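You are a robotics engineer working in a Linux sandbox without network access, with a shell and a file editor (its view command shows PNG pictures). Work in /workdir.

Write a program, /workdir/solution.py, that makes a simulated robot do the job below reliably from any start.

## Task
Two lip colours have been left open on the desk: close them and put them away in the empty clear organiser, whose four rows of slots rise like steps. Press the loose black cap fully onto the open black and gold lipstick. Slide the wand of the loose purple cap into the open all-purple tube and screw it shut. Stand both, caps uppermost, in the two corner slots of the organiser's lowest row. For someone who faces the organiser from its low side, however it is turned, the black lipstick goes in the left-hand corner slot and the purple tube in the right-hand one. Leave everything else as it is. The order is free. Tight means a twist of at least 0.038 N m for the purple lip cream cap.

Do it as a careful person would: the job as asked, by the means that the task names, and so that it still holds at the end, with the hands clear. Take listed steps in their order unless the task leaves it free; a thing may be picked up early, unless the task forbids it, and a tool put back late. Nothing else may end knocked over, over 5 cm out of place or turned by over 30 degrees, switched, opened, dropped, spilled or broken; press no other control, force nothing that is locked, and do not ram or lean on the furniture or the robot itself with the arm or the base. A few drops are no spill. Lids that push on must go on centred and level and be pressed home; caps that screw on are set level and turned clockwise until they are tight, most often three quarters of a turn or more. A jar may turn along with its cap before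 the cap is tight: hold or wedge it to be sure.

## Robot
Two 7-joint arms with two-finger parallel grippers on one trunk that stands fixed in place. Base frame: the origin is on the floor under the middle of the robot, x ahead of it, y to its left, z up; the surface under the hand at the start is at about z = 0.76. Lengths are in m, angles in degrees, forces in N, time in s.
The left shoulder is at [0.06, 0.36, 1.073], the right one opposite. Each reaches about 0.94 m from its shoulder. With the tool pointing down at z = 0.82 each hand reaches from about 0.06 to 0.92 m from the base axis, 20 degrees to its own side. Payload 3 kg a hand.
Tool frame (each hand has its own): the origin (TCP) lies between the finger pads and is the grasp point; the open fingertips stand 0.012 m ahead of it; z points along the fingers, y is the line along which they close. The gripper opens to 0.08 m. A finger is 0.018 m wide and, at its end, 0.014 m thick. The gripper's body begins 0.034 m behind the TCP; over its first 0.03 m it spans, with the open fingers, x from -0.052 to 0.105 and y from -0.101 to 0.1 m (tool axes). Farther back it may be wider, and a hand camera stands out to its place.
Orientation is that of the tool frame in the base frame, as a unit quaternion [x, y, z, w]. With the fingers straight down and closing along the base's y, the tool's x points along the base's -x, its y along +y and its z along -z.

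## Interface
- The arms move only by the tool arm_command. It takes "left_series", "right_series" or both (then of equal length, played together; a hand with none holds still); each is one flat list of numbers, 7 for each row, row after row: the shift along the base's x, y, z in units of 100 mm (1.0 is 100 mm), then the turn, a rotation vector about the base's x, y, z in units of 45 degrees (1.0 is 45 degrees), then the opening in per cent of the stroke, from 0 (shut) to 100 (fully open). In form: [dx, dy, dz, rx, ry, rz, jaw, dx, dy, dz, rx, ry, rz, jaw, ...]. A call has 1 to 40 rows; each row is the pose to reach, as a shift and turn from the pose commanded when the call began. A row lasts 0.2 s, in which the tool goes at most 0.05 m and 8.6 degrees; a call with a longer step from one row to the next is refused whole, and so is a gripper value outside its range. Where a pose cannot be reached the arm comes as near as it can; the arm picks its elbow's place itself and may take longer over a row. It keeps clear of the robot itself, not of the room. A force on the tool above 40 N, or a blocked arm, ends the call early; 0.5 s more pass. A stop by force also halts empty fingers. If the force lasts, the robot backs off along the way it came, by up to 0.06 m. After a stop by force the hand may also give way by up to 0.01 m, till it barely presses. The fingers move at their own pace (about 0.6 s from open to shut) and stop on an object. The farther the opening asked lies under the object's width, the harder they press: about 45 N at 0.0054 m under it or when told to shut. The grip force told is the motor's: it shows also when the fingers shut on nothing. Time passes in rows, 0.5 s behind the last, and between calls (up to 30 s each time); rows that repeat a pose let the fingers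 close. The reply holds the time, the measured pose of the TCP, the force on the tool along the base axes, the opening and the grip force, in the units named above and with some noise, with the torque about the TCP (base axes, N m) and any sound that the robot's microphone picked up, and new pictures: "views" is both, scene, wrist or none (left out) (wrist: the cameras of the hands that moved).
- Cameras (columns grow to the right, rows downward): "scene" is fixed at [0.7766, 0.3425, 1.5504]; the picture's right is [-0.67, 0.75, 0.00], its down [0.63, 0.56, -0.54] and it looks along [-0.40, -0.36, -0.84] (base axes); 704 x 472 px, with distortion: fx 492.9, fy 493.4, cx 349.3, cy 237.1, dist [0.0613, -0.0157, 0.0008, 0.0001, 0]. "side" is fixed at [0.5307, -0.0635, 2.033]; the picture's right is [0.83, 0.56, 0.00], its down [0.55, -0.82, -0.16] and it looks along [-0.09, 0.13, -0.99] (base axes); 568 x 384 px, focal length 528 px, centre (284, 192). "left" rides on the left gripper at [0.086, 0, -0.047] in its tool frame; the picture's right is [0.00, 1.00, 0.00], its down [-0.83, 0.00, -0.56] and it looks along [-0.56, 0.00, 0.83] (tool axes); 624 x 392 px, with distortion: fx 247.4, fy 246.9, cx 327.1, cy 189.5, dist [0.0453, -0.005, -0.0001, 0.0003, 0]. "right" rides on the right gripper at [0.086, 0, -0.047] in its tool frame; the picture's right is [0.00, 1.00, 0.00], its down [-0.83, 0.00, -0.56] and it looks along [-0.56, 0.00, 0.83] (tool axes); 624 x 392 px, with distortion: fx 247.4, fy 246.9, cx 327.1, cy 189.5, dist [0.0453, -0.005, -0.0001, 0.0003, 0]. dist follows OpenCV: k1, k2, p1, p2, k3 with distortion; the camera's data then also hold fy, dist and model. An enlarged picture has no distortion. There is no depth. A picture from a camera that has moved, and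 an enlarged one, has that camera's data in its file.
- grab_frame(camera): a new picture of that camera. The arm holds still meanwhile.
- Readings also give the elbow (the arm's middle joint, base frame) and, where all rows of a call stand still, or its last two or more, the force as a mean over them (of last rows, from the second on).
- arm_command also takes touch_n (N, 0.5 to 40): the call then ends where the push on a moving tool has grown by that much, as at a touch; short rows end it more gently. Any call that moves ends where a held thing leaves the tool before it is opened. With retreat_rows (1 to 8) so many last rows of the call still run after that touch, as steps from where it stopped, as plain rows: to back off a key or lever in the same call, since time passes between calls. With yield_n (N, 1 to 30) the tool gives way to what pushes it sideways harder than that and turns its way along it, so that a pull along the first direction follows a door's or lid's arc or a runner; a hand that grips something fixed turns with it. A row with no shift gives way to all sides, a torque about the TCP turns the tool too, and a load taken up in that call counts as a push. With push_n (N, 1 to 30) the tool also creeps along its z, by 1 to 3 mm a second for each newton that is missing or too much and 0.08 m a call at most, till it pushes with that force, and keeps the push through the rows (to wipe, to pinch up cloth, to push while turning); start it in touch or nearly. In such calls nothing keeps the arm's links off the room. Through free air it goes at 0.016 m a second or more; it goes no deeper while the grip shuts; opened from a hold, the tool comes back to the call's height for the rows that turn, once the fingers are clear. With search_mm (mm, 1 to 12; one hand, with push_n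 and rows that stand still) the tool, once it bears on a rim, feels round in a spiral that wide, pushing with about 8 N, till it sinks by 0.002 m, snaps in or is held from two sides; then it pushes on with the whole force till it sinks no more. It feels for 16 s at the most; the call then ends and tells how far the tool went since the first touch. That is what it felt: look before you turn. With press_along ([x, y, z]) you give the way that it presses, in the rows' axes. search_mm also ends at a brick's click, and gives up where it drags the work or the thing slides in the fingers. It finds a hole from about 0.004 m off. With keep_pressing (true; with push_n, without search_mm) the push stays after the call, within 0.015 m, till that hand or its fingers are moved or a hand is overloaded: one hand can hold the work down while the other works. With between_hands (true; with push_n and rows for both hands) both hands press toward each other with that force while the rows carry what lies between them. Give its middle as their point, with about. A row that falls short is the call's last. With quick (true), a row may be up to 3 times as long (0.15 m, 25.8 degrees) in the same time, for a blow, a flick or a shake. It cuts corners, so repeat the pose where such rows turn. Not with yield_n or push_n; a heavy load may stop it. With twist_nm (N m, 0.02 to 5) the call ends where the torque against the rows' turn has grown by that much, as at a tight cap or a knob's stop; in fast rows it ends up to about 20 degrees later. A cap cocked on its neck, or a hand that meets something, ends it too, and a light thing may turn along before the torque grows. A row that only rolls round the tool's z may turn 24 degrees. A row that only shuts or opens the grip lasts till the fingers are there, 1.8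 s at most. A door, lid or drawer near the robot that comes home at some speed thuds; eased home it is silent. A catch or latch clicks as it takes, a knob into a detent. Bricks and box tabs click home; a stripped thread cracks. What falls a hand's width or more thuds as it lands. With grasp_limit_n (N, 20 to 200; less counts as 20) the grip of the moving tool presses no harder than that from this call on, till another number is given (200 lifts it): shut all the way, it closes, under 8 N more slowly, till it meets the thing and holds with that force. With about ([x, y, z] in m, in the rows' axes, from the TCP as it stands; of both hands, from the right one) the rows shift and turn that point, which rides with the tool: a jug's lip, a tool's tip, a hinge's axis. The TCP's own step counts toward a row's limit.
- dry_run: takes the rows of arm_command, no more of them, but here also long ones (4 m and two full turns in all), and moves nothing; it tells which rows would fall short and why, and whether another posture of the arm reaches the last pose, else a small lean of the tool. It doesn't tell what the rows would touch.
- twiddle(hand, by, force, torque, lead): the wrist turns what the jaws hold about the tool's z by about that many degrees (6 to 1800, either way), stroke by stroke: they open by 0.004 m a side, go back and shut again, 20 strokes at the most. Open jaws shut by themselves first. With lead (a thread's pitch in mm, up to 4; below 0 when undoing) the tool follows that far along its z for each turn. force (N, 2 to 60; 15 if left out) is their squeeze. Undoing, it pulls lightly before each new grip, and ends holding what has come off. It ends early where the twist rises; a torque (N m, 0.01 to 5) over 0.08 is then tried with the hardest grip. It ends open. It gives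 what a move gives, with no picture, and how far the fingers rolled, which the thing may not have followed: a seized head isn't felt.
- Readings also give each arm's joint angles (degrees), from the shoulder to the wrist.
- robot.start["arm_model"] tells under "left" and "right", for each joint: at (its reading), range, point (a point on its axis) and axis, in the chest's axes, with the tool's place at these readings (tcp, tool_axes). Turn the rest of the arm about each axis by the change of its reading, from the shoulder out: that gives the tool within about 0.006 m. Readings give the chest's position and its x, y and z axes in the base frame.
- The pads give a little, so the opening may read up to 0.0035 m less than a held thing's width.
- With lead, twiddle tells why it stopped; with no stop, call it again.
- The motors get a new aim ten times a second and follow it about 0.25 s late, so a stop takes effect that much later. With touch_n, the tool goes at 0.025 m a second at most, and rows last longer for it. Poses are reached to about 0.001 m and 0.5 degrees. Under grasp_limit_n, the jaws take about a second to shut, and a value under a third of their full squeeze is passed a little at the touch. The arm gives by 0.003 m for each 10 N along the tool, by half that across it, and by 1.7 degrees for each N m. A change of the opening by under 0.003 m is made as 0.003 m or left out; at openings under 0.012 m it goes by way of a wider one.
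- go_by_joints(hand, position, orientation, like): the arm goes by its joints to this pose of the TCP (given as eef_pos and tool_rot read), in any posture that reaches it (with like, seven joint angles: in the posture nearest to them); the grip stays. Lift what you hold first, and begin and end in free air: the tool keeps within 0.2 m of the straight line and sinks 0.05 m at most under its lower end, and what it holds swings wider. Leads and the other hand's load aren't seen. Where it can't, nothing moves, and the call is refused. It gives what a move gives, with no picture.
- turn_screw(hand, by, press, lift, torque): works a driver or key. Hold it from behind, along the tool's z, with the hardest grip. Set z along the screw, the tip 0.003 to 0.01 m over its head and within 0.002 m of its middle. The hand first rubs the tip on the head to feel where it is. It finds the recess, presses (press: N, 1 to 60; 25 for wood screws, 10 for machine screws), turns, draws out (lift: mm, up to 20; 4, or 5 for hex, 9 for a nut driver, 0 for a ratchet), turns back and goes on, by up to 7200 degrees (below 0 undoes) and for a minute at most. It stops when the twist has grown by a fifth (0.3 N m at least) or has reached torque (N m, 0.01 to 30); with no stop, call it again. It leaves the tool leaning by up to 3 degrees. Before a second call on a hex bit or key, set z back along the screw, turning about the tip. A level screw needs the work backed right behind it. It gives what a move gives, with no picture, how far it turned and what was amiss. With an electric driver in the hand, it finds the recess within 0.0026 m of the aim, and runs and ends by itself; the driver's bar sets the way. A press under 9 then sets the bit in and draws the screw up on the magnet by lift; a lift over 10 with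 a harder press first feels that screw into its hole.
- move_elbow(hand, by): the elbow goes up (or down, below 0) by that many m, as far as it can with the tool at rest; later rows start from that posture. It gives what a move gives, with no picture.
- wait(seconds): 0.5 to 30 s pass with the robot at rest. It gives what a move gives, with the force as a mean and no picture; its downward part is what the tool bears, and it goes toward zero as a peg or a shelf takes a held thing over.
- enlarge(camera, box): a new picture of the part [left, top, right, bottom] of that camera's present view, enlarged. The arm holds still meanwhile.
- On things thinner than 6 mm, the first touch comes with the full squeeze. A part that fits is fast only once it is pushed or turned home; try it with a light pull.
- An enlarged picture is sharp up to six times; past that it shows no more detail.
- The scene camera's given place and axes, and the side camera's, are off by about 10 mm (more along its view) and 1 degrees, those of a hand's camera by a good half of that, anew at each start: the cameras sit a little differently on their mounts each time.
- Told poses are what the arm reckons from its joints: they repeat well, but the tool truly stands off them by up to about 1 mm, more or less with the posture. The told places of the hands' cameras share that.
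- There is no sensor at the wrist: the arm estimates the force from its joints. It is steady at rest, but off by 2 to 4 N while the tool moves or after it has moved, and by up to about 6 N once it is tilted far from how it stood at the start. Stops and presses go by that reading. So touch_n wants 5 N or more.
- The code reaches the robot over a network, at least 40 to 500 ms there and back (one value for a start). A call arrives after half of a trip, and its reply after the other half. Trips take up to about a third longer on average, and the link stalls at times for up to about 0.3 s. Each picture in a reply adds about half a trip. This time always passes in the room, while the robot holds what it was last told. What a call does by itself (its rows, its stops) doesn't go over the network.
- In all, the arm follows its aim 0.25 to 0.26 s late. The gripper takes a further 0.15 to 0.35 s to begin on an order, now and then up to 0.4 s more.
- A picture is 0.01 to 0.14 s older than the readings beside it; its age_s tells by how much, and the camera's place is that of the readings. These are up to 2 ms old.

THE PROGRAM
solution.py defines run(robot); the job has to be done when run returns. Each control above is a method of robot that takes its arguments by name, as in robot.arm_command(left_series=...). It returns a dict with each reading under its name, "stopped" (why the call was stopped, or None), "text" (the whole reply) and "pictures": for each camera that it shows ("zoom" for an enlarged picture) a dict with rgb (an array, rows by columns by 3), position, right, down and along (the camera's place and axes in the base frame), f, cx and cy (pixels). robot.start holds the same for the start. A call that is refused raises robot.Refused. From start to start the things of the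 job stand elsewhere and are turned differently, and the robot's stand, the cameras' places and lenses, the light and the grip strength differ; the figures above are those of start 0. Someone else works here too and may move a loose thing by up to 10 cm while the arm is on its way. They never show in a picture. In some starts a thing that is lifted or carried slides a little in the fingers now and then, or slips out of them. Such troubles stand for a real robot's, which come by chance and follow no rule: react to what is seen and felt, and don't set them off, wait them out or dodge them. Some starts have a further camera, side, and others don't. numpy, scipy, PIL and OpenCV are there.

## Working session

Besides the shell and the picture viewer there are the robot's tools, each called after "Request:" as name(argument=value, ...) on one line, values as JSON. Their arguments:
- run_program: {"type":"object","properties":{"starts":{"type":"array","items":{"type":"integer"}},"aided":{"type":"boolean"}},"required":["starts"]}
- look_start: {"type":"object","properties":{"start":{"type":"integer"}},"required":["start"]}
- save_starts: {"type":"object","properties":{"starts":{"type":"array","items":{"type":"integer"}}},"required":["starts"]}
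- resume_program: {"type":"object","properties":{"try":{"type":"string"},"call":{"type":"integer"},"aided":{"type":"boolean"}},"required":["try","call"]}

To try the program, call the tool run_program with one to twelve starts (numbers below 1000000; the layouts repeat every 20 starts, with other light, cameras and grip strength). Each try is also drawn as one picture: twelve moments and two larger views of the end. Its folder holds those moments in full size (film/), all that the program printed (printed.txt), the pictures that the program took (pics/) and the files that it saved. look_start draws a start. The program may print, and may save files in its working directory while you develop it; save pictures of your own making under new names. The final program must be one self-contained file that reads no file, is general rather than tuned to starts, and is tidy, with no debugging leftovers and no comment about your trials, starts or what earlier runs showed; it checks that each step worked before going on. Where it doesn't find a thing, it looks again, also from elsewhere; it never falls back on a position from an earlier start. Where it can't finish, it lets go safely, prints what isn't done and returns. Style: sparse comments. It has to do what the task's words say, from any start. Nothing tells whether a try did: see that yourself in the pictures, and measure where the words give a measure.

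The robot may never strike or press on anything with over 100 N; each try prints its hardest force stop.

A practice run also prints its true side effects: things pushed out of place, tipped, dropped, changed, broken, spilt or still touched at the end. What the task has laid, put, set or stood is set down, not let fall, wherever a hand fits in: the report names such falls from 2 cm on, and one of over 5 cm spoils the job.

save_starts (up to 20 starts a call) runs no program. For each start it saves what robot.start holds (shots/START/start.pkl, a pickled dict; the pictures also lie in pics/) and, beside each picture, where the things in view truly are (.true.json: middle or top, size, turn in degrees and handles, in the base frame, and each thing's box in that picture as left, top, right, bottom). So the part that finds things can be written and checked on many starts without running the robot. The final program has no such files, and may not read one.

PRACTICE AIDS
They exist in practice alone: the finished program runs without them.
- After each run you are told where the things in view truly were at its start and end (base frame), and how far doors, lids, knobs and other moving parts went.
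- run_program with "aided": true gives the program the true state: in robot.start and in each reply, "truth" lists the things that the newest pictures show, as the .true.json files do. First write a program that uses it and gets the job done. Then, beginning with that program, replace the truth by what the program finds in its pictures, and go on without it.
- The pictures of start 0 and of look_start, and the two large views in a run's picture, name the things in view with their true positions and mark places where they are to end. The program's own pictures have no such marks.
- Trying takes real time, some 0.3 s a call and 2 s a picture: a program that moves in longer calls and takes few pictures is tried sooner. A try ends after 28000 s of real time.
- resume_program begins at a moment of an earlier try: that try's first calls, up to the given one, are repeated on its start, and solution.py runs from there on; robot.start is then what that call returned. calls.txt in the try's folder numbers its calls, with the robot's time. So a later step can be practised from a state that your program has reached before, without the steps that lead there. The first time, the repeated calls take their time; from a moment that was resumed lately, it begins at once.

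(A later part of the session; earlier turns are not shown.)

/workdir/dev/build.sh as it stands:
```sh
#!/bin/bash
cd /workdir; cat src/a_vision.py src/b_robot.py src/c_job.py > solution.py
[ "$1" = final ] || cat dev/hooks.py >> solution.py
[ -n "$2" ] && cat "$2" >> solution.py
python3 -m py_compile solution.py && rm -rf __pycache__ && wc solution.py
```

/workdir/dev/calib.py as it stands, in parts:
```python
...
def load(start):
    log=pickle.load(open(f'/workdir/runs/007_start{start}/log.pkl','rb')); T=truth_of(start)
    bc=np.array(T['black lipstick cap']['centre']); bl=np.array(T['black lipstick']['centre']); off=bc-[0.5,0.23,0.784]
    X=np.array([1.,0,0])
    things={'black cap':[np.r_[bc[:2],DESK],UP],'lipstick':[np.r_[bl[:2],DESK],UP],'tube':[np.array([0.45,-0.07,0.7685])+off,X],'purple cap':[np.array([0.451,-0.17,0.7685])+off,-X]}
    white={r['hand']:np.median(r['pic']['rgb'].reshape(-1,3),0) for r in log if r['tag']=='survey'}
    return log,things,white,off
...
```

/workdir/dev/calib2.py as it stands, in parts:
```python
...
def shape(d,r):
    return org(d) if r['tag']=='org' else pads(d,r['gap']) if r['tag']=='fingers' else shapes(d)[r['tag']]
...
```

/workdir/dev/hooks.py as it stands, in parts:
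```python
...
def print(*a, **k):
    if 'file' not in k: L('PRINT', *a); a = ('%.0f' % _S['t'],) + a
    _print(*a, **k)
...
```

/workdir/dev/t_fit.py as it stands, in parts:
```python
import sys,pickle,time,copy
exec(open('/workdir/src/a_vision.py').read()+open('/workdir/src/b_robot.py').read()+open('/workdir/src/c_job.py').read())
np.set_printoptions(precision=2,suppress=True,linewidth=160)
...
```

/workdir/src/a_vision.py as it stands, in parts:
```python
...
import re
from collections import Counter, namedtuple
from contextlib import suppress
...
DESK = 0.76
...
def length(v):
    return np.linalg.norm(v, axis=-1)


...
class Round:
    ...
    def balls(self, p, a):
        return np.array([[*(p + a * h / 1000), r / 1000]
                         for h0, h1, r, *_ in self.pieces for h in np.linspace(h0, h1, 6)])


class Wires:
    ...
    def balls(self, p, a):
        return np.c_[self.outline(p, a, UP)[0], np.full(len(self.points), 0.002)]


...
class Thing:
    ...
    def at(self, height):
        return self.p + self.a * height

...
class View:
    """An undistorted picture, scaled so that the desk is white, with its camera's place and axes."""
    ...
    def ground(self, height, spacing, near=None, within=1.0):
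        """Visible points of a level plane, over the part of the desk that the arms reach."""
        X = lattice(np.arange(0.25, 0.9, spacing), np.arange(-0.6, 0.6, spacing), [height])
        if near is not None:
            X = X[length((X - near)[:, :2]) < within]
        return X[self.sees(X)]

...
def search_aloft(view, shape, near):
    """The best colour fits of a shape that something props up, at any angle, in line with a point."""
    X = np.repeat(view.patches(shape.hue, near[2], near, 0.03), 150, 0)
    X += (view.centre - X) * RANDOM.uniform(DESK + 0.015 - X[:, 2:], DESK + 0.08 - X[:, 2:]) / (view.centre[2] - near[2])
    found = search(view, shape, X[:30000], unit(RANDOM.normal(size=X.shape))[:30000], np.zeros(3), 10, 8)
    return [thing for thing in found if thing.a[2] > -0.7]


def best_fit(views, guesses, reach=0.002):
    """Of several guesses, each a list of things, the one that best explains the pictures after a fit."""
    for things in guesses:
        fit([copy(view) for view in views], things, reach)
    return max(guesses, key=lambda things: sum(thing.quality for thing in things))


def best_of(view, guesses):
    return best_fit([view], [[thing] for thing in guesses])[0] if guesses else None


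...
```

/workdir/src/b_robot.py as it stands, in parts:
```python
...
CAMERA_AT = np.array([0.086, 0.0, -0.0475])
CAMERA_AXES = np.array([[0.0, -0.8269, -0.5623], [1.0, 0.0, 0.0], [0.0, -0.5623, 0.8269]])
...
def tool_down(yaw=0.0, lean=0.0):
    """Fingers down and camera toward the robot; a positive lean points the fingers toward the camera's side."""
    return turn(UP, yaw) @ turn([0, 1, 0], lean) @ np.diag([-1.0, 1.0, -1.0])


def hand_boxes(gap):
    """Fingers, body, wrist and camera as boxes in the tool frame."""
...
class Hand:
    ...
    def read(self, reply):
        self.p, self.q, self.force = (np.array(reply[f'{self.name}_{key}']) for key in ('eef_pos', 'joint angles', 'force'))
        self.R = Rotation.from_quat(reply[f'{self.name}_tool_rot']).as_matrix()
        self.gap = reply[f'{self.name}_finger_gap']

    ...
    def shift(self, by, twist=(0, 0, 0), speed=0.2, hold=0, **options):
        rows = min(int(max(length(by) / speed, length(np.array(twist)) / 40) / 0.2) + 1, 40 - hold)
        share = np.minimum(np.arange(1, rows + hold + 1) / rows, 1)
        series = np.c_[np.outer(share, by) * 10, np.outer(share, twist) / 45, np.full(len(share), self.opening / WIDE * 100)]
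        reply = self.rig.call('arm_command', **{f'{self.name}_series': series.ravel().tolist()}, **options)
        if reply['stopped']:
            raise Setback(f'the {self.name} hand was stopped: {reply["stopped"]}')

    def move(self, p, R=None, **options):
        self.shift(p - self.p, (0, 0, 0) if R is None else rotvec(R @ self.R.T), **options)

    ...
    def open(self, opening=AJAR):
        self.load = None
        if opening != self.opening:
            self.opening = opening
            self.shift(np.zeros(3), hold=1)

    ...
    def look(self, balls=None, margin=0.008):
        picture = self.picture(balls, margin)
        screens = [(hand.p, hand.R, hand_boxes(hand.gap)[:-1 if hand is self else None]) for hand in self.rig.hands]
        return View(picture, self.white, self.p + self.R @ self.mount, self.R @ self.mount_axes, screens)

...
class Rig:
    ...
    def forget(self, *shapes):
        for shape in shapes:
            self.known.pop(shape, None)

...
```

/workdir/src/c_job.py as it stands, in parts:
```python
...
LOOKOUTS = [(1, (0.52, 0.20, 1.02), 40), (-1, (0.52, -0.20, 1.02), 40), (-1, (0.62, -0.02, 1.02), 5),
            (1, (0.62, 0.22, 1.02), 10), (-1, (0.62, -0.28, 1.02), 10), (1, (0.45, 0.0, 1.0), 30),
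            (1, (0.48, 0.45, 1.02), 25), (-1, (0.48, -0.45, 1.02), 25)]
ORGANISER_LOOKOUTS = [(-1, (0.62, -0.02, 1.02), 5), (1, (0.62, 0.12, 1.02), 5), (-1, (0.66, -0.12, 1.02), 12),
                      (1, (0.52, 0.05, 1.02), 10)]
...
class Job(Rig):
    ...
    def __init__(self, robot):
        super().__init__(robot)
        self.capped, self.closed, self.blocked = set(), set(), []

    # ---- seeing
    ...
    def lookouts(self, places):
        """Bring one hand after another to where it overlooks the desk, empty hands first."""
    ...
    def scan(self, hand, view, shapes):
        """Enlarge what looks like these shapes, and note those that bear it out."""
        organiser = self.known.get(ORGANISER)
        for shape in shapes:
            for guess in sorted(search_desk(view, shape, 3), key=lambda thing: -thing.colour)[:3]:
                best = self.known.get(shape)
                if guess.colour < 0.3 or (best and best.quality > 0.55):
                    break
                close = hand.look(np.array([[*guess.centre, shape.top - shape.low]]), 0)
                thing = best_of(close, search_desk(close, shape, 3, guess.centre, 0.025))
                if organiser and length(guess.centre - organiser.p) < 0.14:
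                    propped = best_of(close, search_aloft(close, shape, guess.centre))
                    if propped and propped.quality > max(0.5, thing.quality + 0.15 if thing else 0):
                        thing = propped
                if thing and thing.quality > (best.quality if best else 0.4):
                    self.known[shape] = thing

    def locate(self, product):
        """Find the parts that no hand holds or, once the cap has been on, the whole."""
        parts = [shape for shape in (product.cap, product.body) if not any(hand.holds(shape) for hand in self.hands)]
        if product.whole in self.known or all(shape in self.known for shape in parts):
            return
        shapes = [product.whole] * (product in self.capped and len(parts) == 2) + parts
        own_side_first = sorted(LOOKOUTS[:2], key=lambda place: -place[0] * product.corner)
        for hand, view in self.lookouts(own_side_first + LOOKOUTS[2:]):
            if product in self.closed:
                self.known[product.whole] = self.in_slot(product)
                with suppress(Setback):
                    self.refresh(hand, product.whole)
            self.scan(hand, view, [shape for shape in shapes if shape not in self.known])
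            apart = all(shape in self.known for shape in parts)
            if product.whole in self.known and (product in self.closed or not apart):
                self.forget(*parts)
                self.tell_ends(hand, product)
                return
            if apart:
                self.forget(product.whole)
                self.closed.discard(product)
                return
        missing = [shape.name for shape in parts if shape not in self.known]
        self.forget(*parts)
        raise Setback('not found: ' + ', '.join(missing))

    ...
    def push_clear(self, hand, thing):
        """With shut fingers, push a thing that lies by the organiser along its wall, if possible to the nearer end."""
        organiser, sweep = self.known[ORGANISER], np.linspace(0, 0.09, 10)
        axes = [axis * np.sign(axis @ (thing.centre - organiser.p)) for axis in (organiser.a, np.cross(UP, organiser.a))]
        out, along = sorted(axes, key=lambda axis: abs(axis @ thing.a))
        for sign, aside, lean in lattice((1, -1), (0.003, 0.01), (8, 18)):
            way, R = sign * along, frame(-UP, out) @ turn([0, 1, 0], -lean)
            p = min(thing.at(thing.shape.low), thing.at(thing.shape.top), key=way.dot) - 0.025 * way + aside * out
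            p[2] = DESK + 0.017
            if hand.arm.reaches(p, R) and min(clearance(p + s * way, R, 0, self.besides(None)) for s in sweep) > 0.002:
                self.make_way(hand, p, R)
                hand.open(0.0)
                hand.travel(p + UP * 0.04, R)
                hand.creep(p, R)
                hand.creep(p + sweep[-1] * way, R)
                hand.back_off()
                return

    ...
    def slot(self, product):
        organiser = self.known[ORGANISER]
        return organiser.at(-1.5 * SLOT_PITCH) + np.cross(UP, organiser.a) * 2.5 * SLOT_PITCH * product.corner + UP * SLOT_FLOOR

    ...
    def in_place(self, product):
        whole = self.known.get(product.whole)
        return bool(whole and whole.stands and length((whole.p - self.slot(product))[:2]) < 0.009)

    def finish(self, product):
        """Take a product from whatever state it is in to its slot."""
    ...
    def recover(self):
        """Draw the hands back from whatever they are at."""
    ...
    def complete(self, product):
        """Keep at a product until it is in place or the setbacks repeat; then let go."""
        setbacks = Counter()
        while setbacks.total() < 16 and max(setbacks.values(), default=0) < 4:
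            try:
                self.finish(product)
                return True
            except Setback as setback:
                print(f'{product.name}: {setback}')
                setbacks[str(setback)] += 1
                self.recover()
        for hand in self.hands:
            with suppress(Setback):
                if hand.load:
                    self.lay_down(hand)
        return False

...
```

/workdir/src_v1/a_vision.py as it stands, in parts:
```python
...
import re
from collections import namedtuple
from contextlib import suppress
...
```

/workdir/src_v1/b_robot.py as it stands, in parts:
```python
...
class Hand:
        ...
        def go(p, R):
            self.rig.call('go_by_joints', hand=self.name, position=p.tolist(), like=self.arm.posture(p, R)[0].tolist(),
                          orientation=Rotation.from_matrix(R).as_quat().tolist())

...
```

Request:
run_program(starts=[0,4,10,12], aided=true)

```text
start 0: the program ran to its end; ended at 675 s after 495 calls; force stops 0; side effects: none; picture: runs/028_start0/film.png
truly, at the start (base frame, m): black lipstick middle [0.602, 0.287, 0.773], turned 72.0 degrees; front row first slot top [0.653, 0.092, 0.763], turned -90.0 degrees; purple lip cream middle [0.487, -0.07, 0.768], turned -90.0 degrees; front row sixth slot top [0.652, -0.033, 0.763], turned -90.0 degrees; black lipstick sleeve middle [0.602, 0.287, 0.8], turned to -0.0 degrees (shut 0.0, open 360.0); black lipstick cap middle [0.5, 0.23, 0.784], turned -90.0 degrees; black lipstick bullet middle [0.602, 0.287, 0.799], slid to -0.0 (shut 0.0, open 0.011); purple lip cream cap middle [0.457, -0.17, 0.768], turned -90.0 degrees; highlighter middle [0.7, 0.276, 0.767], turned 87.0 degrees; highlighter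 middle [0.706, 0.25, 0.767], turned 82.0 degrees; highlighter middle [0.695, 0.302, 0.767], turned 92.0 degrees; pink-cap lip gloss cap middle [0.734, -0.29, 0.767], turned 86.0 degrees; short pink black-cap lip gloss cap middle [0.747, -0.273, 0.768], turned 83.0 degrees; crusted white lip tint cap middle [0.761, -0.234, 0.766], turned 82.0 degrees; crusted cream lip oil cap middle [0.759, -0.215, 0.768], turned 81.0 degrees; frosted-cap lip tint cap middle [0.753, -0.308, 0.769], turned 86.0 degrees
truly, at the end (base frame, m): black lipstick middle [0.653, 0.093, 0.776], turned 73.0 degrees; front row first slot top [0.653, 0.092, 0.763], turned -90.0 degrees; purple lip cream middle [0.651, -0.033, 0.8], turned 45.0 degrees; front row sixth slot top [0.653, -0.033, 0.763], turned -90.0 degrees; sponge middle [0.62, 0.42, 0.773]; highlighter middle [0.695, 0.302, 0.767], turned 92.0 degrees; flower-cap lip gloss cap middle [0.7, -0.377, 0.767], turned 15.0 degrees; highlighter middle [0.7, 0.276, 0.767], turned 87.0 degrees; pale pink lemon-print lip gloss cap middle [0.691, -0.436, 0.769], turned 76.0 degrees; pink-cap lip gloss cap middle [0.734, -0.29, 0.767], turned 86.0 degrees; highlighter middle [0.706, 0.25, 0.767], turned 82.0 degrees; flower-cap lip gloss middle [0.706, -0.399, 0.767], turned 15.0 degrees; coral and pink lip tint middle [0.72, -0.385, 0.768], turned -161.0 degrees; frosted-cap lip tint cap middle [0.753, -0.308, 0.769], turned 86.0 degrees; pale pink lemon-print lip gloss middle [0.711, -0.441, 0.769], turned 76.0 degrees; short pink black-cap lip gloss cap middle [0.747, -0.273, 0.768], turned 83.0 degrees
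truly, parts that move: black lipstick sleeve turns from 0 (shut) to 360 (open) degrees: -0 at the start, -0 to -0 on the way, -0 at the end; black lipstick bullet slides from 0 (shut) to 11 (open) mm: -0 at the start, -0 to -0 on the way, -0 at the end; white earphone case lid turns from 0 (shut) to 115 (open) degrees: -0 at the start, -0 to -0 on the way, -0 at the end
41 INJECT knock black cap
41 black lipstick: injected
49 INJECT reversed
86 black lipstick: the black cap had to be moved to a free place first
160 black lipstick: the black cap was upside down
324 INJECT to wall purple cap 0.071
324 purple lip cream: injected
355 purple lip cream: neither hand got round the purple cap
400 purple lip cream: neither hand got round the purple cap
448 purple lip cream: the purple cap had to be moved to a free place first
675 Both are closed and stand in their slots.

start 4: the program ran to its end; ended at 861 s after 513 calls; force stops 0; side effects: none; picture: runs/028_start4/film.png
truly, at the start (base frame, m): black lipstick middle [0.593, 0.252, 0.773], turned 131.0 degrees; front row first slot top [0.703, 0.093, 0.763], turned -90.0 degrees; purple lip cream middle [0.537, -0.07, 0.768], turned -90.0 degrees; front row sixth slot top [0.703, -0.032, 0.763], turned -90.0 degrees; purple lip cream cap middle [0.507, -0.17, 0.768], turned -90.0 degrees; black lipstick cap middle [0.55, 0.23, 0.784], turned -90.0 degrees; black lipstick sleeve middle [0.593, 0.252, 0.8], turned to -0.0 degrees (shut 0.0, open 360.0); pink-cap lip gloss cap middle [0.784, -0.29, 0.767], turned 86.0 degrees; black lipstick bullet middle [0.593, 0.252, 0.799], slid to -0.0 (shut 0.0, open 0.011); flower-cap lip gloss cap middle [0.75, -0.377, 0.767], turned 16.0 degrees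; frosted-cap lip tint cap middle [0.803, -0.308, 0.769], turned 86.0 degrees; short pink black-cap lip gloss cap middle [0.798, -0.272, 0.768], turned 83.0 degrees; long red black-cap lip gloss cap middle [0.815, -0.258, 0.768], turned 83.0 degrees; crusted white lip tint cap middle [0.811, -0.234, 0.766], turned 82.0 degrees; coral and pink lip tint middle [0.77, -0.385, 0.768], turned -161.0 degrees; flower-cap lip gloss middle [0.756, -0.398, 0.767], turned 16.0 degrees
truly, at the end (base frame, m): black lipstick middle [0.703, 0.092, 0.776], turned 131.0 degrees; front row first slot top [0.703, 0.092, 0.763], turned -90.0 degrees; purple lip cream middle [0.702, -0.032, 0.8], turned 53.0 degrees; front row sixth slot top [0.702, -0.033, 0.763], turned -90.0 degrees; sponge middle [0.67, 0.42, 0.773]; pale pink lemon-print lip gloss cap middle [0.741, -0.436, 0.769], turned 76.0 degrees; highlighter middle [0.744, 0.302, 0.767], turned 92.0 degrees; highlighter middle [0.75, 0.276, 0.767], turned 87.0 degrees; flower-cap lip gloss cap middle [0.75, -0.377, 0.767], turned 16.0 degrees; flower-cap lip gloss middle [0.756, -0.398, 0.767], turned 16.0 degrees; highlighter middle [0.756, 0.25, 0.767], turned 82.0 degrees; pale pink lemon-print lip gloss middle [0.761, -0.441, 0.769], turned 76.0 degrees; coral and pink lip tint middle [0.77, -0.385, 0.768], turned -161.0 degrees; pink-cap lip gloss cap middle [0.784, -0.29, 0.767], turned 86.0 degrees; silver-cap lip gloss cap middle [0.777, -0.493, 0.768], turned 24.0 degrees; coral and pink lip tint cap middle [0.776, -0.402, 0.768], turned -161.0 degrees
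truly, parts that move: black lipstick sleeve turns from 0 (shut) to 360 (open) degrees: -0 at the start, -0 to -0 on the way, -0 at the end; black lipstick bullet slides from 0 (shut) to 11 (open) mm: -0 at the start, -0 to -0 on the way, -0 at the end; white earphone case lid turns from 0 (shut) to 115 (open) degrees: -0 at the start, -0 to -0 on the way, -0 at the end
57 INJECT knock black cap
57 black lipstick: injected
66 INJECT reversed
113 black lipstick: the black cap had to be moved to a free place first
208 black lipstick: the black cap was upside down
396 INJECT to wall purple cap 0.071
396 purple lip cream: injected
440 purple lip cream: neither hand got round the purple cap
504 purple lip cream: the purple cap had to be moved to a free place first
861 Both are closed and stand in their slots.

start 10: the program ran to its end; ended at 364 s after 287 calls; force stops 0; side effects: none; picture: runs/028_start10/film.png
truly, at the start (base frame, m): black lipstick middle [0.559, 0.142, 0.773], turned 27.0 degrees; front row first slot top [0.603, 0.092, 0.763], turned -90.0 degrees; purple lip cream middle [0.437, -0.07, 0.768], turned -90.0 degrees; front row sixth slot top [0.602, -0.033, 0.763], turned -90.0 degrees; highlighter middle [0.645, 0.302, 0.767], turned 92.0 degrees; highlighter middle [0.65, 0.276, 0.767], turned 87.0 degrees; black lipstick cap middle [0.45, 0.23, 0.784], turned -90.0 degrees; highlighter middle [0.656, 0.25, 0.767], turned 82.0 degrees; sponge middle [0.57, 0.42, 0.773]; black lipstick sleeve middle [0.559, 0.142, 0.8], turned to -0.0 degrees (shut 0.0, open 360.0); black lipstick bullet middle [0.559, 0.142, 0.799], slid to -0.0 (shut 0.0, open 0.011); green highlighter cap middle [0.69, 0.303, 0.767], turned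 92.0 degrees; pink highlighter cap middle [0.696, 0.273, 0.767], turned 87.0 degrees; yellow highlighter cap middle [0.701, 0.243, 0.767], turned 82.0 degrees; pink-cap lip gloss cap middle [0.684, -0.29, 0.767], turned 86.0 degrees; crusted cream lip oil cap middle [0.709, -0.215, 0.768], turned 81.0 degrees
truly, at the end (base frame, m): black lipstick middle [0.602, 0.093, 0.776], turned 27.0 degrees; front row first slot top [0.603, 0.092, 0.763], turned -90.0 degrees; purple lip cream middle [0.437, -0.07, 0.768], turned -90.0 degrees; front row sixth slot top [0.602, -0.033, 0.763], turned -90.0 degrees; sponge middle [0.57, 0.42, 0.773]; highlighter middle [0.645, 0.302, 0.767], turned 92.0 degrees; flower-cap lip gloss cap middle [0.65, -0.377, 0.767], turned 15.0 degrees; highlighter middle [0.65, 0.276, 0.767], turned 87.0 degrees; pink-cap lip gloss cap middle [0.684, -0.29, 0.767], turned 86.0 degrees; pale pink lemon-print lip gloss cap middle [0.641, -0.436, 0.769], turned 76.0 degrees; highlighter middle [0.656, 0.25, 0.767], turned 82.0 degrees; flower-cap lip gloss middle [0.656, -0.399, 0.767], turned 15.0 degrees; frosted-cap lip tint cap middle [0.703, -0.308, 0.769], turned 86.0 degrees; coral and pink lip tint middle [0.67, -0.385, 0.768], turned -161.0 degrees; purple lip cream cap middle [0.572, 0.177, 0.768], turned 0.0 degrees; short pink black-cap lip gloss cap middle [0.697, -0.273, 0.768], turned 83.0 degrees
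truly, parts that move: black lipstick sleeve turns from 0 (shut) to 360 (open) degrees: -0 at the start, -0 to -0 on the way, -0 at the end; black lipstick bullet slides from 0 (shut) to 11 (open) mm: -0 at the start, -0 to -0 on the way, -0 at the end; white earphone case lid turns from 0 (shut) to 115 (open) degrees: -0 at the start, -0 to -0 on the way, -0 at the end
42 INJECT knock black cap
42 black lipstick: injected
50 INJECT reversed
86 black lipstick: the black cap had to be moved to a free place first
163 black lipstick: the black cap was upside down
310 INJECT to wall purple cap 0.073
310 purple lip cream: injected
338 purple lip cream: neither hand got round the purple cap
347 purple lip cream: the left hand finds no room or reach
347 purple lip cream: the left hand finds no room or reach
347 purple lip cream: the left hand finds no room or reach
347 purple lip cream: the left hand finds no room or reach
358 purple lip cream: the left hand finds no room or reach
358 purple lip cream: the left hand finds no room or reach
358 purple lip cream: the left hand finds no room or reach
358 purple lip cream: the left hand finds no room or reach
364 Not done: purple lip cream

start 12: the program ran to its end; ended at 339 s after 279 calls; force stops 0; side effects: none; picture: runs/028_start12/film.png
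truly, at the start (base frame, m): black lipstick middle [0.416, 0.193, 0.773], turned 34.0 degrees; front row first slot top [0.653, 0.142, 0.763], turned -90.0 degrees; purple lip cream middle [0.487, -0.02, 0.768], turned -90.0 degrees; front row sixth slot top [0.653, 0.017, 0.763], turned -90.0 degrees; black lipstick cap middle [0.5, 0.28, 0.784], turned -90.0 degrees; highlighter middle [0.695, 0.352, 0.767], turned 92.0 degrees; highlighter middle [0.7, 0.326, 0.767], turned 87.0 degrees; highlighter middle [0.706, 0.3, 0.767], turned 82.0 degrees; crusted cream lip oil cap middle [0.759, -0.165, 0.768], turned 81.0 degrees; sponge middle [0.62, 0.47, 0.773]; crusted white lip tint cap middle [0.761, -0.184, 0.766], turned 82.0 degrees; purple lip cream cap middle [0.457, -0.12, 0.768], turned -90.0 degrees; pink-cap lip gloss cap middle [0.734, -0.24, 0.767], turned 86.0 degrees; clear lipstick organiser middle [0.69, 0.08, 0.791], turned -90.0 degrees; long red black-cap lip gloss cap middle [0.765, -0.208, 0.768], turned 83.0 degrees; short pink black-cap lip gloss cap middle [0.748, -0.223, 0.768], turned 83.0 degrees
truly, at the end (base frame, m): black lipstick middle [0.652, 0.142, 0.776], turned 34.0 degrees; front row first slot top [0.653, 0.142, 0.763], turned -90.0 degrees; purple lip cream middle [0.487, -0.02, 0.768], turned -90.0 degrees; front row sixth slot top [0.653, 0.017, 0.763], turned -90.0 degrees; sponge middle [0.62, 0.47, 0.773]; pale pink lemon-print lip gloss cap middle [0.691, -0.386, 0.769], turned 76.0 degrees; flower-cap lip gloss cap middle [0.7, -0.327, 0.767], turned 15.0 degrees; flower-cap lip gloss middle [0.706, -0.349, 0.767], turned 15.0 degrees; highlighter middle [0.695, 0.352, 0.767], turned 92.0 degrees; coral and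 pink lip tint middle [0.72, -0.335, 0.768], turned -161.0 degrees; pale pink lemon-print lip gloss middle [0.711, -0.391, 0.769], turned 76.0 degrees; pink-cap lip gloss cap middle [0.734, -0.24, 0.767], turned 86.0 degrees; frosted-cap lip tint cap middle [0.753, -0.258, 0.769], turned 86.0 degrees; coral and pink lip tint cap middle [0.726, -0.352, 0.768], turned -161.0 degrees; highlighter middle [0.7, 0.326, 0.767], turned 87.0 degrees; silver-cap lip gloss cap middle [0.727, -0.443, 0.768], turned 24.0 degrees
truly, parts that move: black lipstick sleeve turns from 0 (shut) to 360 (open) degrees: -0 at the start, -0 to -0 on the way, -0 at the end; black lipstick bullet slides from 0 (shut) to 11 (open) mm: -0 at the start, -0 to -0 on the way, -0 at the end; white earphone case lid turns from 0 (shut) to 115 (open) degrees: -0 at the start, -0 to -0 on the way, -0 at the end
40 INJECT knock black cap
40 black lipstick: injected
49 INJECT reversed
86 black lipstick: the black cap had to be moved to a free place first
162 black lipstick: the black cap was upside down
306 INJECT to wall purple cap 0.075
306 purple lip cream: injected
315 purple lip cream: neither hand got round the purple cap
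315 purple lip cream: neither hand got round the purple cap
315 purple lip cream: neither hand got round the purple cap
315 purple lip cream: neither hand got round the purple cap
329 purple lip cream: neither hand got round the purple cap
329 purple lip cream: neither hand got round the purple cap
329 purple lip cream: neither hand got round the purple cap
329 purple lip cream: neither hand got round the purple cap
339 Not done: purple lip cream
```

```bash
cd /workdir; for s in 10 12; do echo "== $s"; grep -A60 "INJECT to wall" runs/028_start$s/dev.log | grep -v "   \. " | cut -c1-200 | head -42; done; awk '$1>=240 && $1<=632' runs/027_start3/dev.log | grep ">>\|<<\|PRINT" | cut -c1-100 | tr '\n' ';' | sed 's/  */ /g'
```

```text
== 10
 309.6 c247 PRINT INJECT to wall purple cap 0.073
 309.6 c247 PRINT purple lip cream: injected
 309.6 c247 >> recover
 313.2 c249 >> locate_organiser
 313.2 c249 >> locate purple lip cream
 318.2 c253   truth black lipstick ([0.602, 0.093, 0.776], 27.0, 0)
 318.2 c253 look 37 r lookouts
 318.2 c254 look 38 r scan
 318.2 c254   best purple cap p[568.5  91.1 768. ] a[0.045, -0.999, 0.006] q1.00/0.79 others 0.79 0.17 0.03
 318.2 c254   best purple cap p[568.   87.4 770.3] a[0.022, -0.995, 0.096] q0.63/0.69 others 0.43 0.20 0.17 0.25 0.19
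 318.2 c254 >> present purple cap
 318.2 c254 >> grasp right purple cap 
 318.2 c254 >> grasp left purple cap 
 318.2 c254 >> grasp right purple cap 
 318.2 c254 >> push_clear left 
 338.0 c262 PRINT purple lip cream: neither hand got round the purple cap
 338.0 c262 >> recover
 341.1 c264 >> locate_organiser
 341.1 c264 >> locate purple lip cream
 346.9 c269   truth purple lip cream cap ([0.572, 0.177, 0.768], 0.0, 90)
 346.9 c269   truth black lipstick cap ([0.602, 0.093, 0.808], -12.0, 0)
 346.9 c269 look 39 r lookouts
 346.9 c270 look 40 r scan
 346.9 c270   best purple cap p[571.9 168.8 768.2] a[-0.009, -1.0, -0.001] q0.70/0.67 others 0.47 0.16
 346.9 c270   best purple cap p[570.4 135.2 771.6] a[-0.157, -0.683, 0.713] q0.88/0.88 others 0.77 0.18 0.15 0.50 0.15 0.36 0.25 0.12
 346.9 c270 >> grasp left purple cap 
 346.9 c270 PRINT purple lip cream: the left hand finds no room or reach
 346.9 c270 >> recover
 346.9 c270 >> locate_organiser
 346.9 c270 >> locate purple lip cream
 346.9 c270 >> grasp left purple cap 
 346.9 c270 PRINT purple lip cream: the left hand finds no room or reach
 346.9 c270 >> recover
 346.9 c270 >> locate_organiser
 346.9 c270 >> locate purple lip cream
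 346.9 c270 >> grasp left purple cap 
 346.9 c270 PRINT purple lip cream: the left hand finds no room or reach
 346.9 c270 >> recover
 346.9 c270 >> locate_organiser
 346.9 c270 >> locate purple lip cream
 346.9 c270 >> grasp left purple cap 
 346.9 c270 PRINT purple lip cream: the left hand finds no room or reach
== 12
 306.4 c248 PRINT INJECT to wall purple cap 0.075
 306.4 c248 PRINT purple lip cream: injected
 306.4 c248 >> recover
 309.7 c250 >> locate_organiser
 309.7 c250 >> locate purple lip cream
 314.7 c254 look 36 r lookouts
 314.7 c255 look 37 r scan
 314.7 c255   best purple cap p[622.3 132.2 768.3] a[0.002, -1.0, 0.0] q0.99/0.80 others 0.80 0.38 0.02
 314.7 c255   best purple cap p[621.3 128.9 770.4] a[-0.026, -0.997, 0.075] q0.68/0.74 others 0.50 0.28 0.42 0.43 0.42
 314.7 c255 >> present purple cap
 314.7 c255 >> grasp right purple cap 
 314.7 c255 >> grasp left purple cap 
 314.7 c255 >> grasp right purple cap 
 314.7 c255 >> push_clear left 
 314.7 c255 PRINT purple lip cream: neither hand got round the purple cap
 314.7 c255 >> recover
 314.7 c255 >> locate_organiser
 314.7 c255 >> locate purple lip cream
 314.7 c256 look 38 r lookouts
 314.7 c257 look 39 r scan
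 314.7 c257   best purple cap p[622.3 132.2 768.3] a[0.003, -1.0, -0.001] q1.00/0.80 others 0.80 0.39 0.02
 314.7 c257   best purple cap p[625.8 107.5 759. ] a[-0.358, 0.106, 0.928] q0.69/0.76 others 0.44 0.30 0.24 0.52 0.43 0.39
 314.7 c257 >> present purple cap
 314.7 c257 >> grasp right purple cap 
 314.7 c257 >> grasp left purple cap 
 314.7 c257 >> grasp right purple cap 
 314.7 c257 >> push_clear left 
 314.7 c257 PRINT purple lip cream: neither hand got round the purple cap
 314.7 c257 >> recover
 314.7 c257 >> locate_organiser
 314.7 c257 >> locate purple lip cream
 314.7 c258 look 40 r lookouts
 314.7 c259 look 41 r scan
 314.7 c259   best purple cap p[622.3 132.2 768.3] a[0.002, -1.0, 0.0] q0.99/0.79 others 0.78 0.38 0.02
 314.7 c259   best purple cap p[623.5 105.1 765.6] a[-0.301, -0.597, 0.743] q0.85/0.80 others 0.60 0.34 0.22 0.45 0.38 0.68
 314.7 c259 >> present purple cap
 314.7 c259 >> grasp right purple cap 
 314.7 c259 >> grasp left purple cap 
 314.7 c259 >> grasp right purple cap 
 314.7 c259 >> push_clear left 
 314.7 c259 PRINT purple lip cream: neither hand got round the purple cap
 314.7 c259 >> recover
 244.3 c186 << feed True; 244.3 c186 >> put_away black lipstick; 261.1 c204 << feed False; 272.2 c216 << feed True; 275.5 c219 >> locate_organiser; 275.5 c219 >> locate purple lip cream; 275.5 c219 >> present purple cap; 275.5 c219 >> grasp right purple cap ; 299.4 c235 >> take_over; 318.2 c248 >> grasp right open tube ; 336.9 c260 PRINT purple lip cream: the open tube is not where it was; 336.9 c260 >> recover; 339.1 c261 >> locate_organiser; 339.1 c261 >> locate purple lip cream; 348.3 c267 >> present open tube; 348.3 c267 >> grasp right open tube ; 375.7 c285 >> join purple lip cream; 380.2 c288 >> enter ; 380.2 c288 >> line_up ; 394.1 c304 << feed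 False; 396.8 c305 >> enter ; 396.8 c305 >> line_up ; 407.2 c317 << feed False; 411.8 c322 << feed True; 413.3 c323 >> screw purple lip cream ; 472.0 c333 << tilt_for 0; 472.0 c333 >> take_over ; 488.5 c344 >> put_away purple lip cream; 510.4 c362 << feed False; 521.6 c374 << feed True; 534.9 c386 >> locate_organiser; 534.9 c386 >> locate black lipstick; 534.9 c386 >> grasp left closed lipstick ; 551.9 c396 >> put_away black lipstick; 568.9 c413 << feed False; 578.1 c423 << feed True; 581.9 c426 >> locate_organiser; 581.9 c426 >> locate purple lip cream; 581.9 c426 >> grasp left closed tube ; 595.2 c437 >> put_away purple lip cream; 612.6 c457 << feed False; 622.2 c467 << feed True; 632.0 c472 PRINT Both are closed and stand in their slots.;
```

```bash
cd /workdir; awk '$1>=500 && $1<=560' runs/027_start3/dev.log | grep -v "   \. " | cut -c1-220 | head -50
```

```text
 510.4 c362 << feed False
 521.6 c374 << feed True
 525.0 c377   truth purple lip cream ([0.702, -0.032, 0.8], -97.0, 0)
 525.0 c377   truth purple lip cream cap ([0.702, -0.032, 0.821], -8.0, 0)
 525.0 c377 look 59 l refresh
 525.0 c377   best closed tube p[706.2 -32.2 763. ] a[-0.06, -0.004, 0.998] q0.92/0.83 others 0.64 0.76
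 534.9 c383 look 60 r lookouts
 534.9 c384 look 61 r refresh
 534.9 c384   best closed lipstick p[714.1  98.  763.2] a[-0.136, -0.099, 0.986] q0.88/0.62 others 0.00 0.55
 534.9 c385 look 62 r refresh
 534.9 c385   best organiser p[741.9  28.6 760. ] a[1.0, -0.002, 0.0] q1.00/1.00 others 0.89 0.89 0.46 0.57 0.57 0.12 1.00 1.00 0.54
 534.9 c385   best organiser p[742.   53.6 760.3] a[1.0, -0.002, 0.0] q1.00/0.84 others 0.50 0.84 0.35 0.84
 534.9 c386 look 63 r refresh
 534.9 c386   best closed tube p[711.6 -34.2 763.3] a[-0.086, 0.005, 0.996] q0.90/0.81 others 0.64 0.73
 534.9 c386 >> locate_organiser
 534.9 c386 >> locate black lipstick
 534.9 c386 >> grasp left closed lipstick 
 545.1 c391 look 64 l refresh
 545.1 c391   best closed lipstick p[702.1  93.3 763.2] a[-0.0, 0.001, 1.0] q0.89/0.98 others 0.27 0.88 0.00
 546.9 c393 look 65 l refresh
 546.9 c393   best closed lipstick p[702.1  92.3 762.7] a[-0.003, 0.002, 1.0] q0.78/0.98 others 0.77 0.48
 551.9 c396   keep left closed lipstick p[ 0.3  0.  58.2] a[0.005, 0.0, -1.0] q1.00/0.00
 551.9 c396 >> put_away black lipstick
 556.7 c400   truth black lipstick ([0.705, 0.091, 0.822], 163.0, 0)
 556.7 c400   truth black lipstick cap ([0.705, 0.091, 0.854], -90.0, 0)
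 556.7 c400 look 66 l check_load
 556.7 c400   best closed lipstick p[704.3  90.4 808.1] a[-0.0, 0.0, 1.0] q0.91/1.00 others 0.91 0.91 0.32
 556.7 c400   keep left closed lipstick p[ 0.4 -0.  58.8] a[-0.0, 0.0, -1.0] q1.00/0.00
 556.7 c401 look 67 l refresh
 556.7 c401   best organiser p[739.7  29.7 759.7] a[1.0, 0.0, 0.0] q1.00/0.94 others 0.94 0.58 0.94 0.94 0.57 0.94 0.63 0.24 0.46
 556.7 c401   best organiser p[739.7  54.7 759.5] a[1.0, 0.001, 0.0] q1.00/0.82 others 0.24 0.82 0.28 0.79
```

```bash
cd /workdir; python3 - <<'E'
p='src/c_job.py'; s=open(p).read()
s=s.replace('''                    propped = best_of(close, search_aloft(close, shape, guess.centre))
                    if propped and propped.quality > max(0.5, thing.quality + 0.15 if thing else 0):
                        thing = propped
''','''                    thing = self.or_propped(hand, close, shape, guess.centre, thing)
''')
s=s.replace('''    def locate(self, product):''','''    def or_propped(self, hand, view, shape, near, thing):
        """A part may have fallen on the organiser instead of the desk; a second view from aside decides."""
        propped = best_of(view, search_aloft(view, shape, near))
        if not propped or propped.quality < max(0.5, thing.quality + 0.1 if thing else 0):
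            return thing
        home = hand.p
        hand.shift(np.array([-0.04, 0.06 * hand.side, 0]), hold=1)
        views = [view, hand.look(propped.balls(), 0.03)]
        hand.move(home, hold=1)
        return best_fit(views, [[guess] for guess in (thing, propped) if guess])[0]

    def locate(self, product):''')
s=s.replace("length((whole.p - self.slot(product))[:2]) < 0.009)","length((whole.at(whole.shape.top) - self.slot(product))[:2]) < 0.011)")
s=s.replace("(0.003, 0.01), (8, 18)","(0.003, 0.01), (8, 21)").replace("for s in sweep) > 0.002","for s in sweep) > 0.0005").replace("p[2] = DESK + 0.017","p[2] = DESK + 0.018")
open(p,'w').write(s)
E
grep -n "def search_aloft" -A8 src/a_vision.py; grep -l "INJECT\|slipped" runs/02[3-4]*/dev.log | head; grep -h "best" runs/023_start4/dev.log | awk '{print}' | sed -n 1,3p; cat dev/faults.py dev/faults2.py
```

```text
476:def search_aloft(view, shape, near):
477-    """The best colour fits of a shape that something props up, at any angle, in line with a point."""
478-    X = np.repeat(view.patches(shape.hue, near[2], near, 0.03), 150, 0)
479-    X += (view.centre - X) * RANDOM.uniform(DESK + 0.015 - X[:, 2:], DESK + 0.08 - X[:, 2:]) / (view.centre[2] - near[2])
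480-    found = search(view, shape, X[:30000], unit(RANDOM.normal(size=X.shape))[:30000], np.zeros(3), 10, 8)
481-    return [thing for thing in found if thing.a[2] > -0.7]
482-
483-
484-def best_fit(views, guesses, reach=0.002):
runs/023_start0/dev.log
runs/023_start2/dev.log
runs/023_start3/dev.log
runs/023_start4/dev.log
runs/023_start5/dev.log
runs/023_start7/dev.log
runs/024_start1/dev.log
runs/024_start13/dev.log
runs/024_start16/dev.log
runs/024_start8/dev.log
  11.0 c10   best black cap p[550.5 229.5 759.8] a[-0.004, 0.001, 1.0] q0.83/0.98 others 0.81 0.00 0.12 0.10 0.16
  11.0 c11   best open lipstick p[554.2 230.9 760. ] a[0.007, -0.003, 1.0] q0.38/0.26 others 0.10 0.07 0.05 0.06
  11.0 c12   best open lipstick p[593.6 251.6 759.9] a[-0.002, 0.0, 1.0] q0.78/0.91 others 0.71 0.01 0.13 0.03 0.05


# ======== injected faults (dev only)
_F = dict(rng=None, drops=0, max=2, p=0.13, moves=1)
_call0 = Rig.call
def _fcall(self, control, **k):
    if _F['rng'] is None:
        _F['rng'] = np.random.default_rng(int(abs(self.robot.start['left_eef_pos'][0]) * 1e4) + SEED)
    rng = _F['rng']
    for hand in self.hands:
        key = hand.name + '_series'
        if hand.load and _F['drops'] < _F['max'] and hand.load.shape.name in DROP:
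            if key in k and length(np.array(k[key][-7:-4])) > 0.3 and 'touch_n' not in k and rng.random() < _F['p']:
                rows = np.array(k[key]).reshape(-1, 7); i = rng.integers(len(rows)); rows = rows[:i + 3]; rows[i:, 6] = 40
                _F['drops'] += 1; print('INJECT drop', hand.load.shape.name, hand.p.round(3))
                self.robot.arm_command(**{key: rows.ravel().tolist()})
                return _call0(self, control, **{key: [0, 0, 0, 0, 0, 0, 0] * 3})
    return _call0(self, control, **k)
Rig.call = _fcall
_grasp0 = Job.grasp
def _fgrasp(self, hand, shape, grips):
    if _F['moves'] and _F['rng'].random() < 0.15:
        _F['moves'] -= 1; t = self.known[shape]; d = headings(10)[_F['rng'].integers(36)] * _F['rng'].uniform(0.01, 0.08)
        t.p = t.p + d; print('INJECT move', shape.name, d.round(3))
    return _grasp0(self, hand, shape, grips)
Job.grasp = _fgrasp
SEED = 0
DROP = ('black cap', 'closed lipstick', 'purple cap', 'open tube', 'closed tube', 'open lipstick')


# ======== injected faults (dev only): closed products fall over
_G = {}
_put0 = Job.put_away
def _fput(self, product):
    if _G.get(product.name, 0) < 1:
        _G[product.name] = _G.get(product.name, 0) + 1
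        rng = np.random.default_rng(int(abs(self.robot.start['left_eef_pos'][0]) * 1e4) + len(_G))
        left = self.left; p = np.array([rng.uniform(0.48, 0.54), rng.uniform(0.0, 0.15), 0.89]); R = tool_down(rng.uniform(-150, 30), rng.choice([-35, 35]))
        self.make_way(left, p, R); left.travel(p, R)
        print('INJECT drop', product.name, left.held.a.round(2))
        self.robot.arm_command(left_series=[0, 0, 0, 0, 0, 0, 45] * 5)
        self.call('arm_command', left_series=[0, 0, 0, 0, 0, 0, 0] * 4)
    return _put0(self, product)
Job.put_away = _fput
_seam0 = View.seam
def _fseam(self, thing, height):
    s = _seam0(self, thing, height); L('  seam', _desc(thing), '%.4f' % s); return s
View.seam = _fseam
```

```bash
cd /workdir; python3 - <<'E'
p='src/c_job.py'; s=open(p).read()
s=s.replace('''        own_side_first = sorted(LOOKOUTS[:2], key=lambda place: -place[0] * product.corner)
        for hand, view in self.lookouts(own_side_first + LOOKOUTS[2:]):
''','''        places = sorted(LOOKOUTS[:2], key=lambda place: -place[0] * product.corner) + LOOKOUTS[2:]
        for hand, view in self.lookouts(places[self.repeats:] + places[:self.repeats]):
''')
s=s.replace('''        self.capped, self.closed, self.blocked = set(), set(), []
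''','''        self.capped, self.closed, self.blocked, self.repeats = set(), set(), [], 0
''')
s=s.replace('''        setbacks = Counter()
        while setbacks.total() < 16 and max(setbacks.values(), default=0) < 4:
            try:
                self.finish(product)
                return True
            except Setback as setback:
                print(f'{product.name}: {setback}')
                setbacks[str(setback)] += 1
                self.recover()
''','''        setbacks, self.repeats = [], 0
        while len(setbacks) < 20 and self.repeats < 4:
            try:
                self.finish(product)
                return True
            except (Setback, LookupError, ValueError, cv2.error) as setback:
                print(f'{product.name}: {setback}')
                self.repeats = setbacks.count(str(setback))
                setbacks.append(str(setback))
                self.recover()
                if self.repeats:
                    self.forget(product.cap, product.body, product.whole)
''')
s=s.replace('''"""Keep at a product until it is in place or the setbacks repeat; then let go."""''','''"""Keep at a product, looking from elsewhere when a setback repeats; let go if it cannot be finished."""''')
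open(p,'w').write(s)
p='src/a_vision.py'; s=open(p).read()
s=s.replace("from collections import Counter, namedtuple","from collections import namedtuple")
open(p,'w').write(s)
E
python3 - <<'E'
exec(open('/workdir/dev/t_fit.py').read().split("if __name__")[0])
for side,p,lean in LOOKOUTS+ORGANISER_LOOKOUTS:
    R=tool_down(0,lean); p=np.array(p)
    v=View(dict(rgb=np.ones((392,624,3)),f=235,cx=312,cy=196),1.0,p+R@CAMERA_AT,R@CAMERA_AXES,[(p,R,hand_boxes(0.08)[:-1])])
    print(p,lean,len(v.ground(DESK+0.008,0.004)))
E
grep -h '"f\|fx' runs/028_start0/pics/*zoom*.json | head -3; python3 - <<'E'
import pickle,glob
print(sorted(round(pickle.load(open(f,'rb'))['pictures'][h]['f']) for f in glob.glob('/workdir/shots/*/start.pkl') for h in ('left','right')))
print({pickle.load(open(f,'rb'))['pictures']['left']['rgb'].shape for f in glob.glob('/workdir/shots/*/start.pkl')})
E
```

```text
[0.52 0.2  1.02] 40 22176
[ 0.52 -0.2   1.02] 40 22250
[ 0.62 -0.02  1.02] 5 23134
[0.62 0.22 1.02] 10 21866
[ 0.62 -0.28  1.02] 10 20420
[0.45 0.   1.  ] 30 21052
[0.48 0.45 1.02] 25 19012
[ 0.48 -0.45  1.02] 25 19099
[ 0.62 -0.02  1.02] 5 23134
[0.62 0.12 1.02] 5 22603
[ 0.66 -0.12  1.02] 12 21917
[0.52 0.05 1.02] 10 30325
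{"position": [0.4842, 0.2006, 1.1116], "right": [-0.0024, 1.0, -0.0004], "down": [0.9947, 0.0023, -0.1026], "along": [-0.1026, -0.0006, -0.9947], "f": 250.9, "cx": 323.1, "cy": 187.9, "age_s": 0.045}
{"position": [0.4842, 0.2006, 1.1116], "right": [-0.0026, 1.0, -0.0004], "down": [0.9947, 0.0025, -0.1025], "along": [-0.1025, -0.0007, -0.9947], "f": 497.4, "cx": 312.2, "cy": -9.1, "age_s": 0.04}
{"position": [0.4842, 0.2006, 1.1116], "right": [-0.0025, 1.0, -0.0004], "down": [0.9947, 0.0024, -0.1025], "along": [-0.1025, -0.0007, -0.9947], "f": 526.4, "cx": 327.6, "cy": -26.4, "age_s": 0.023}
[247, 247, 247, 247, 247, 247, 247, 247, 247, 247, 247, 247, 247, 247, 247, 247, 247, 247, 247, 247, 247, 247, 247, 247, 247, 247, 247, 247, 247, 247, 247, 247, 247, 247, 247, 247, 247, 247, 247, 247]
{(392, 624, 3)}
```

```bash
cd /workdir; dev/build.sh dev dev/faults4.py
```

```text
 1488  8789 72483 solution.py
```

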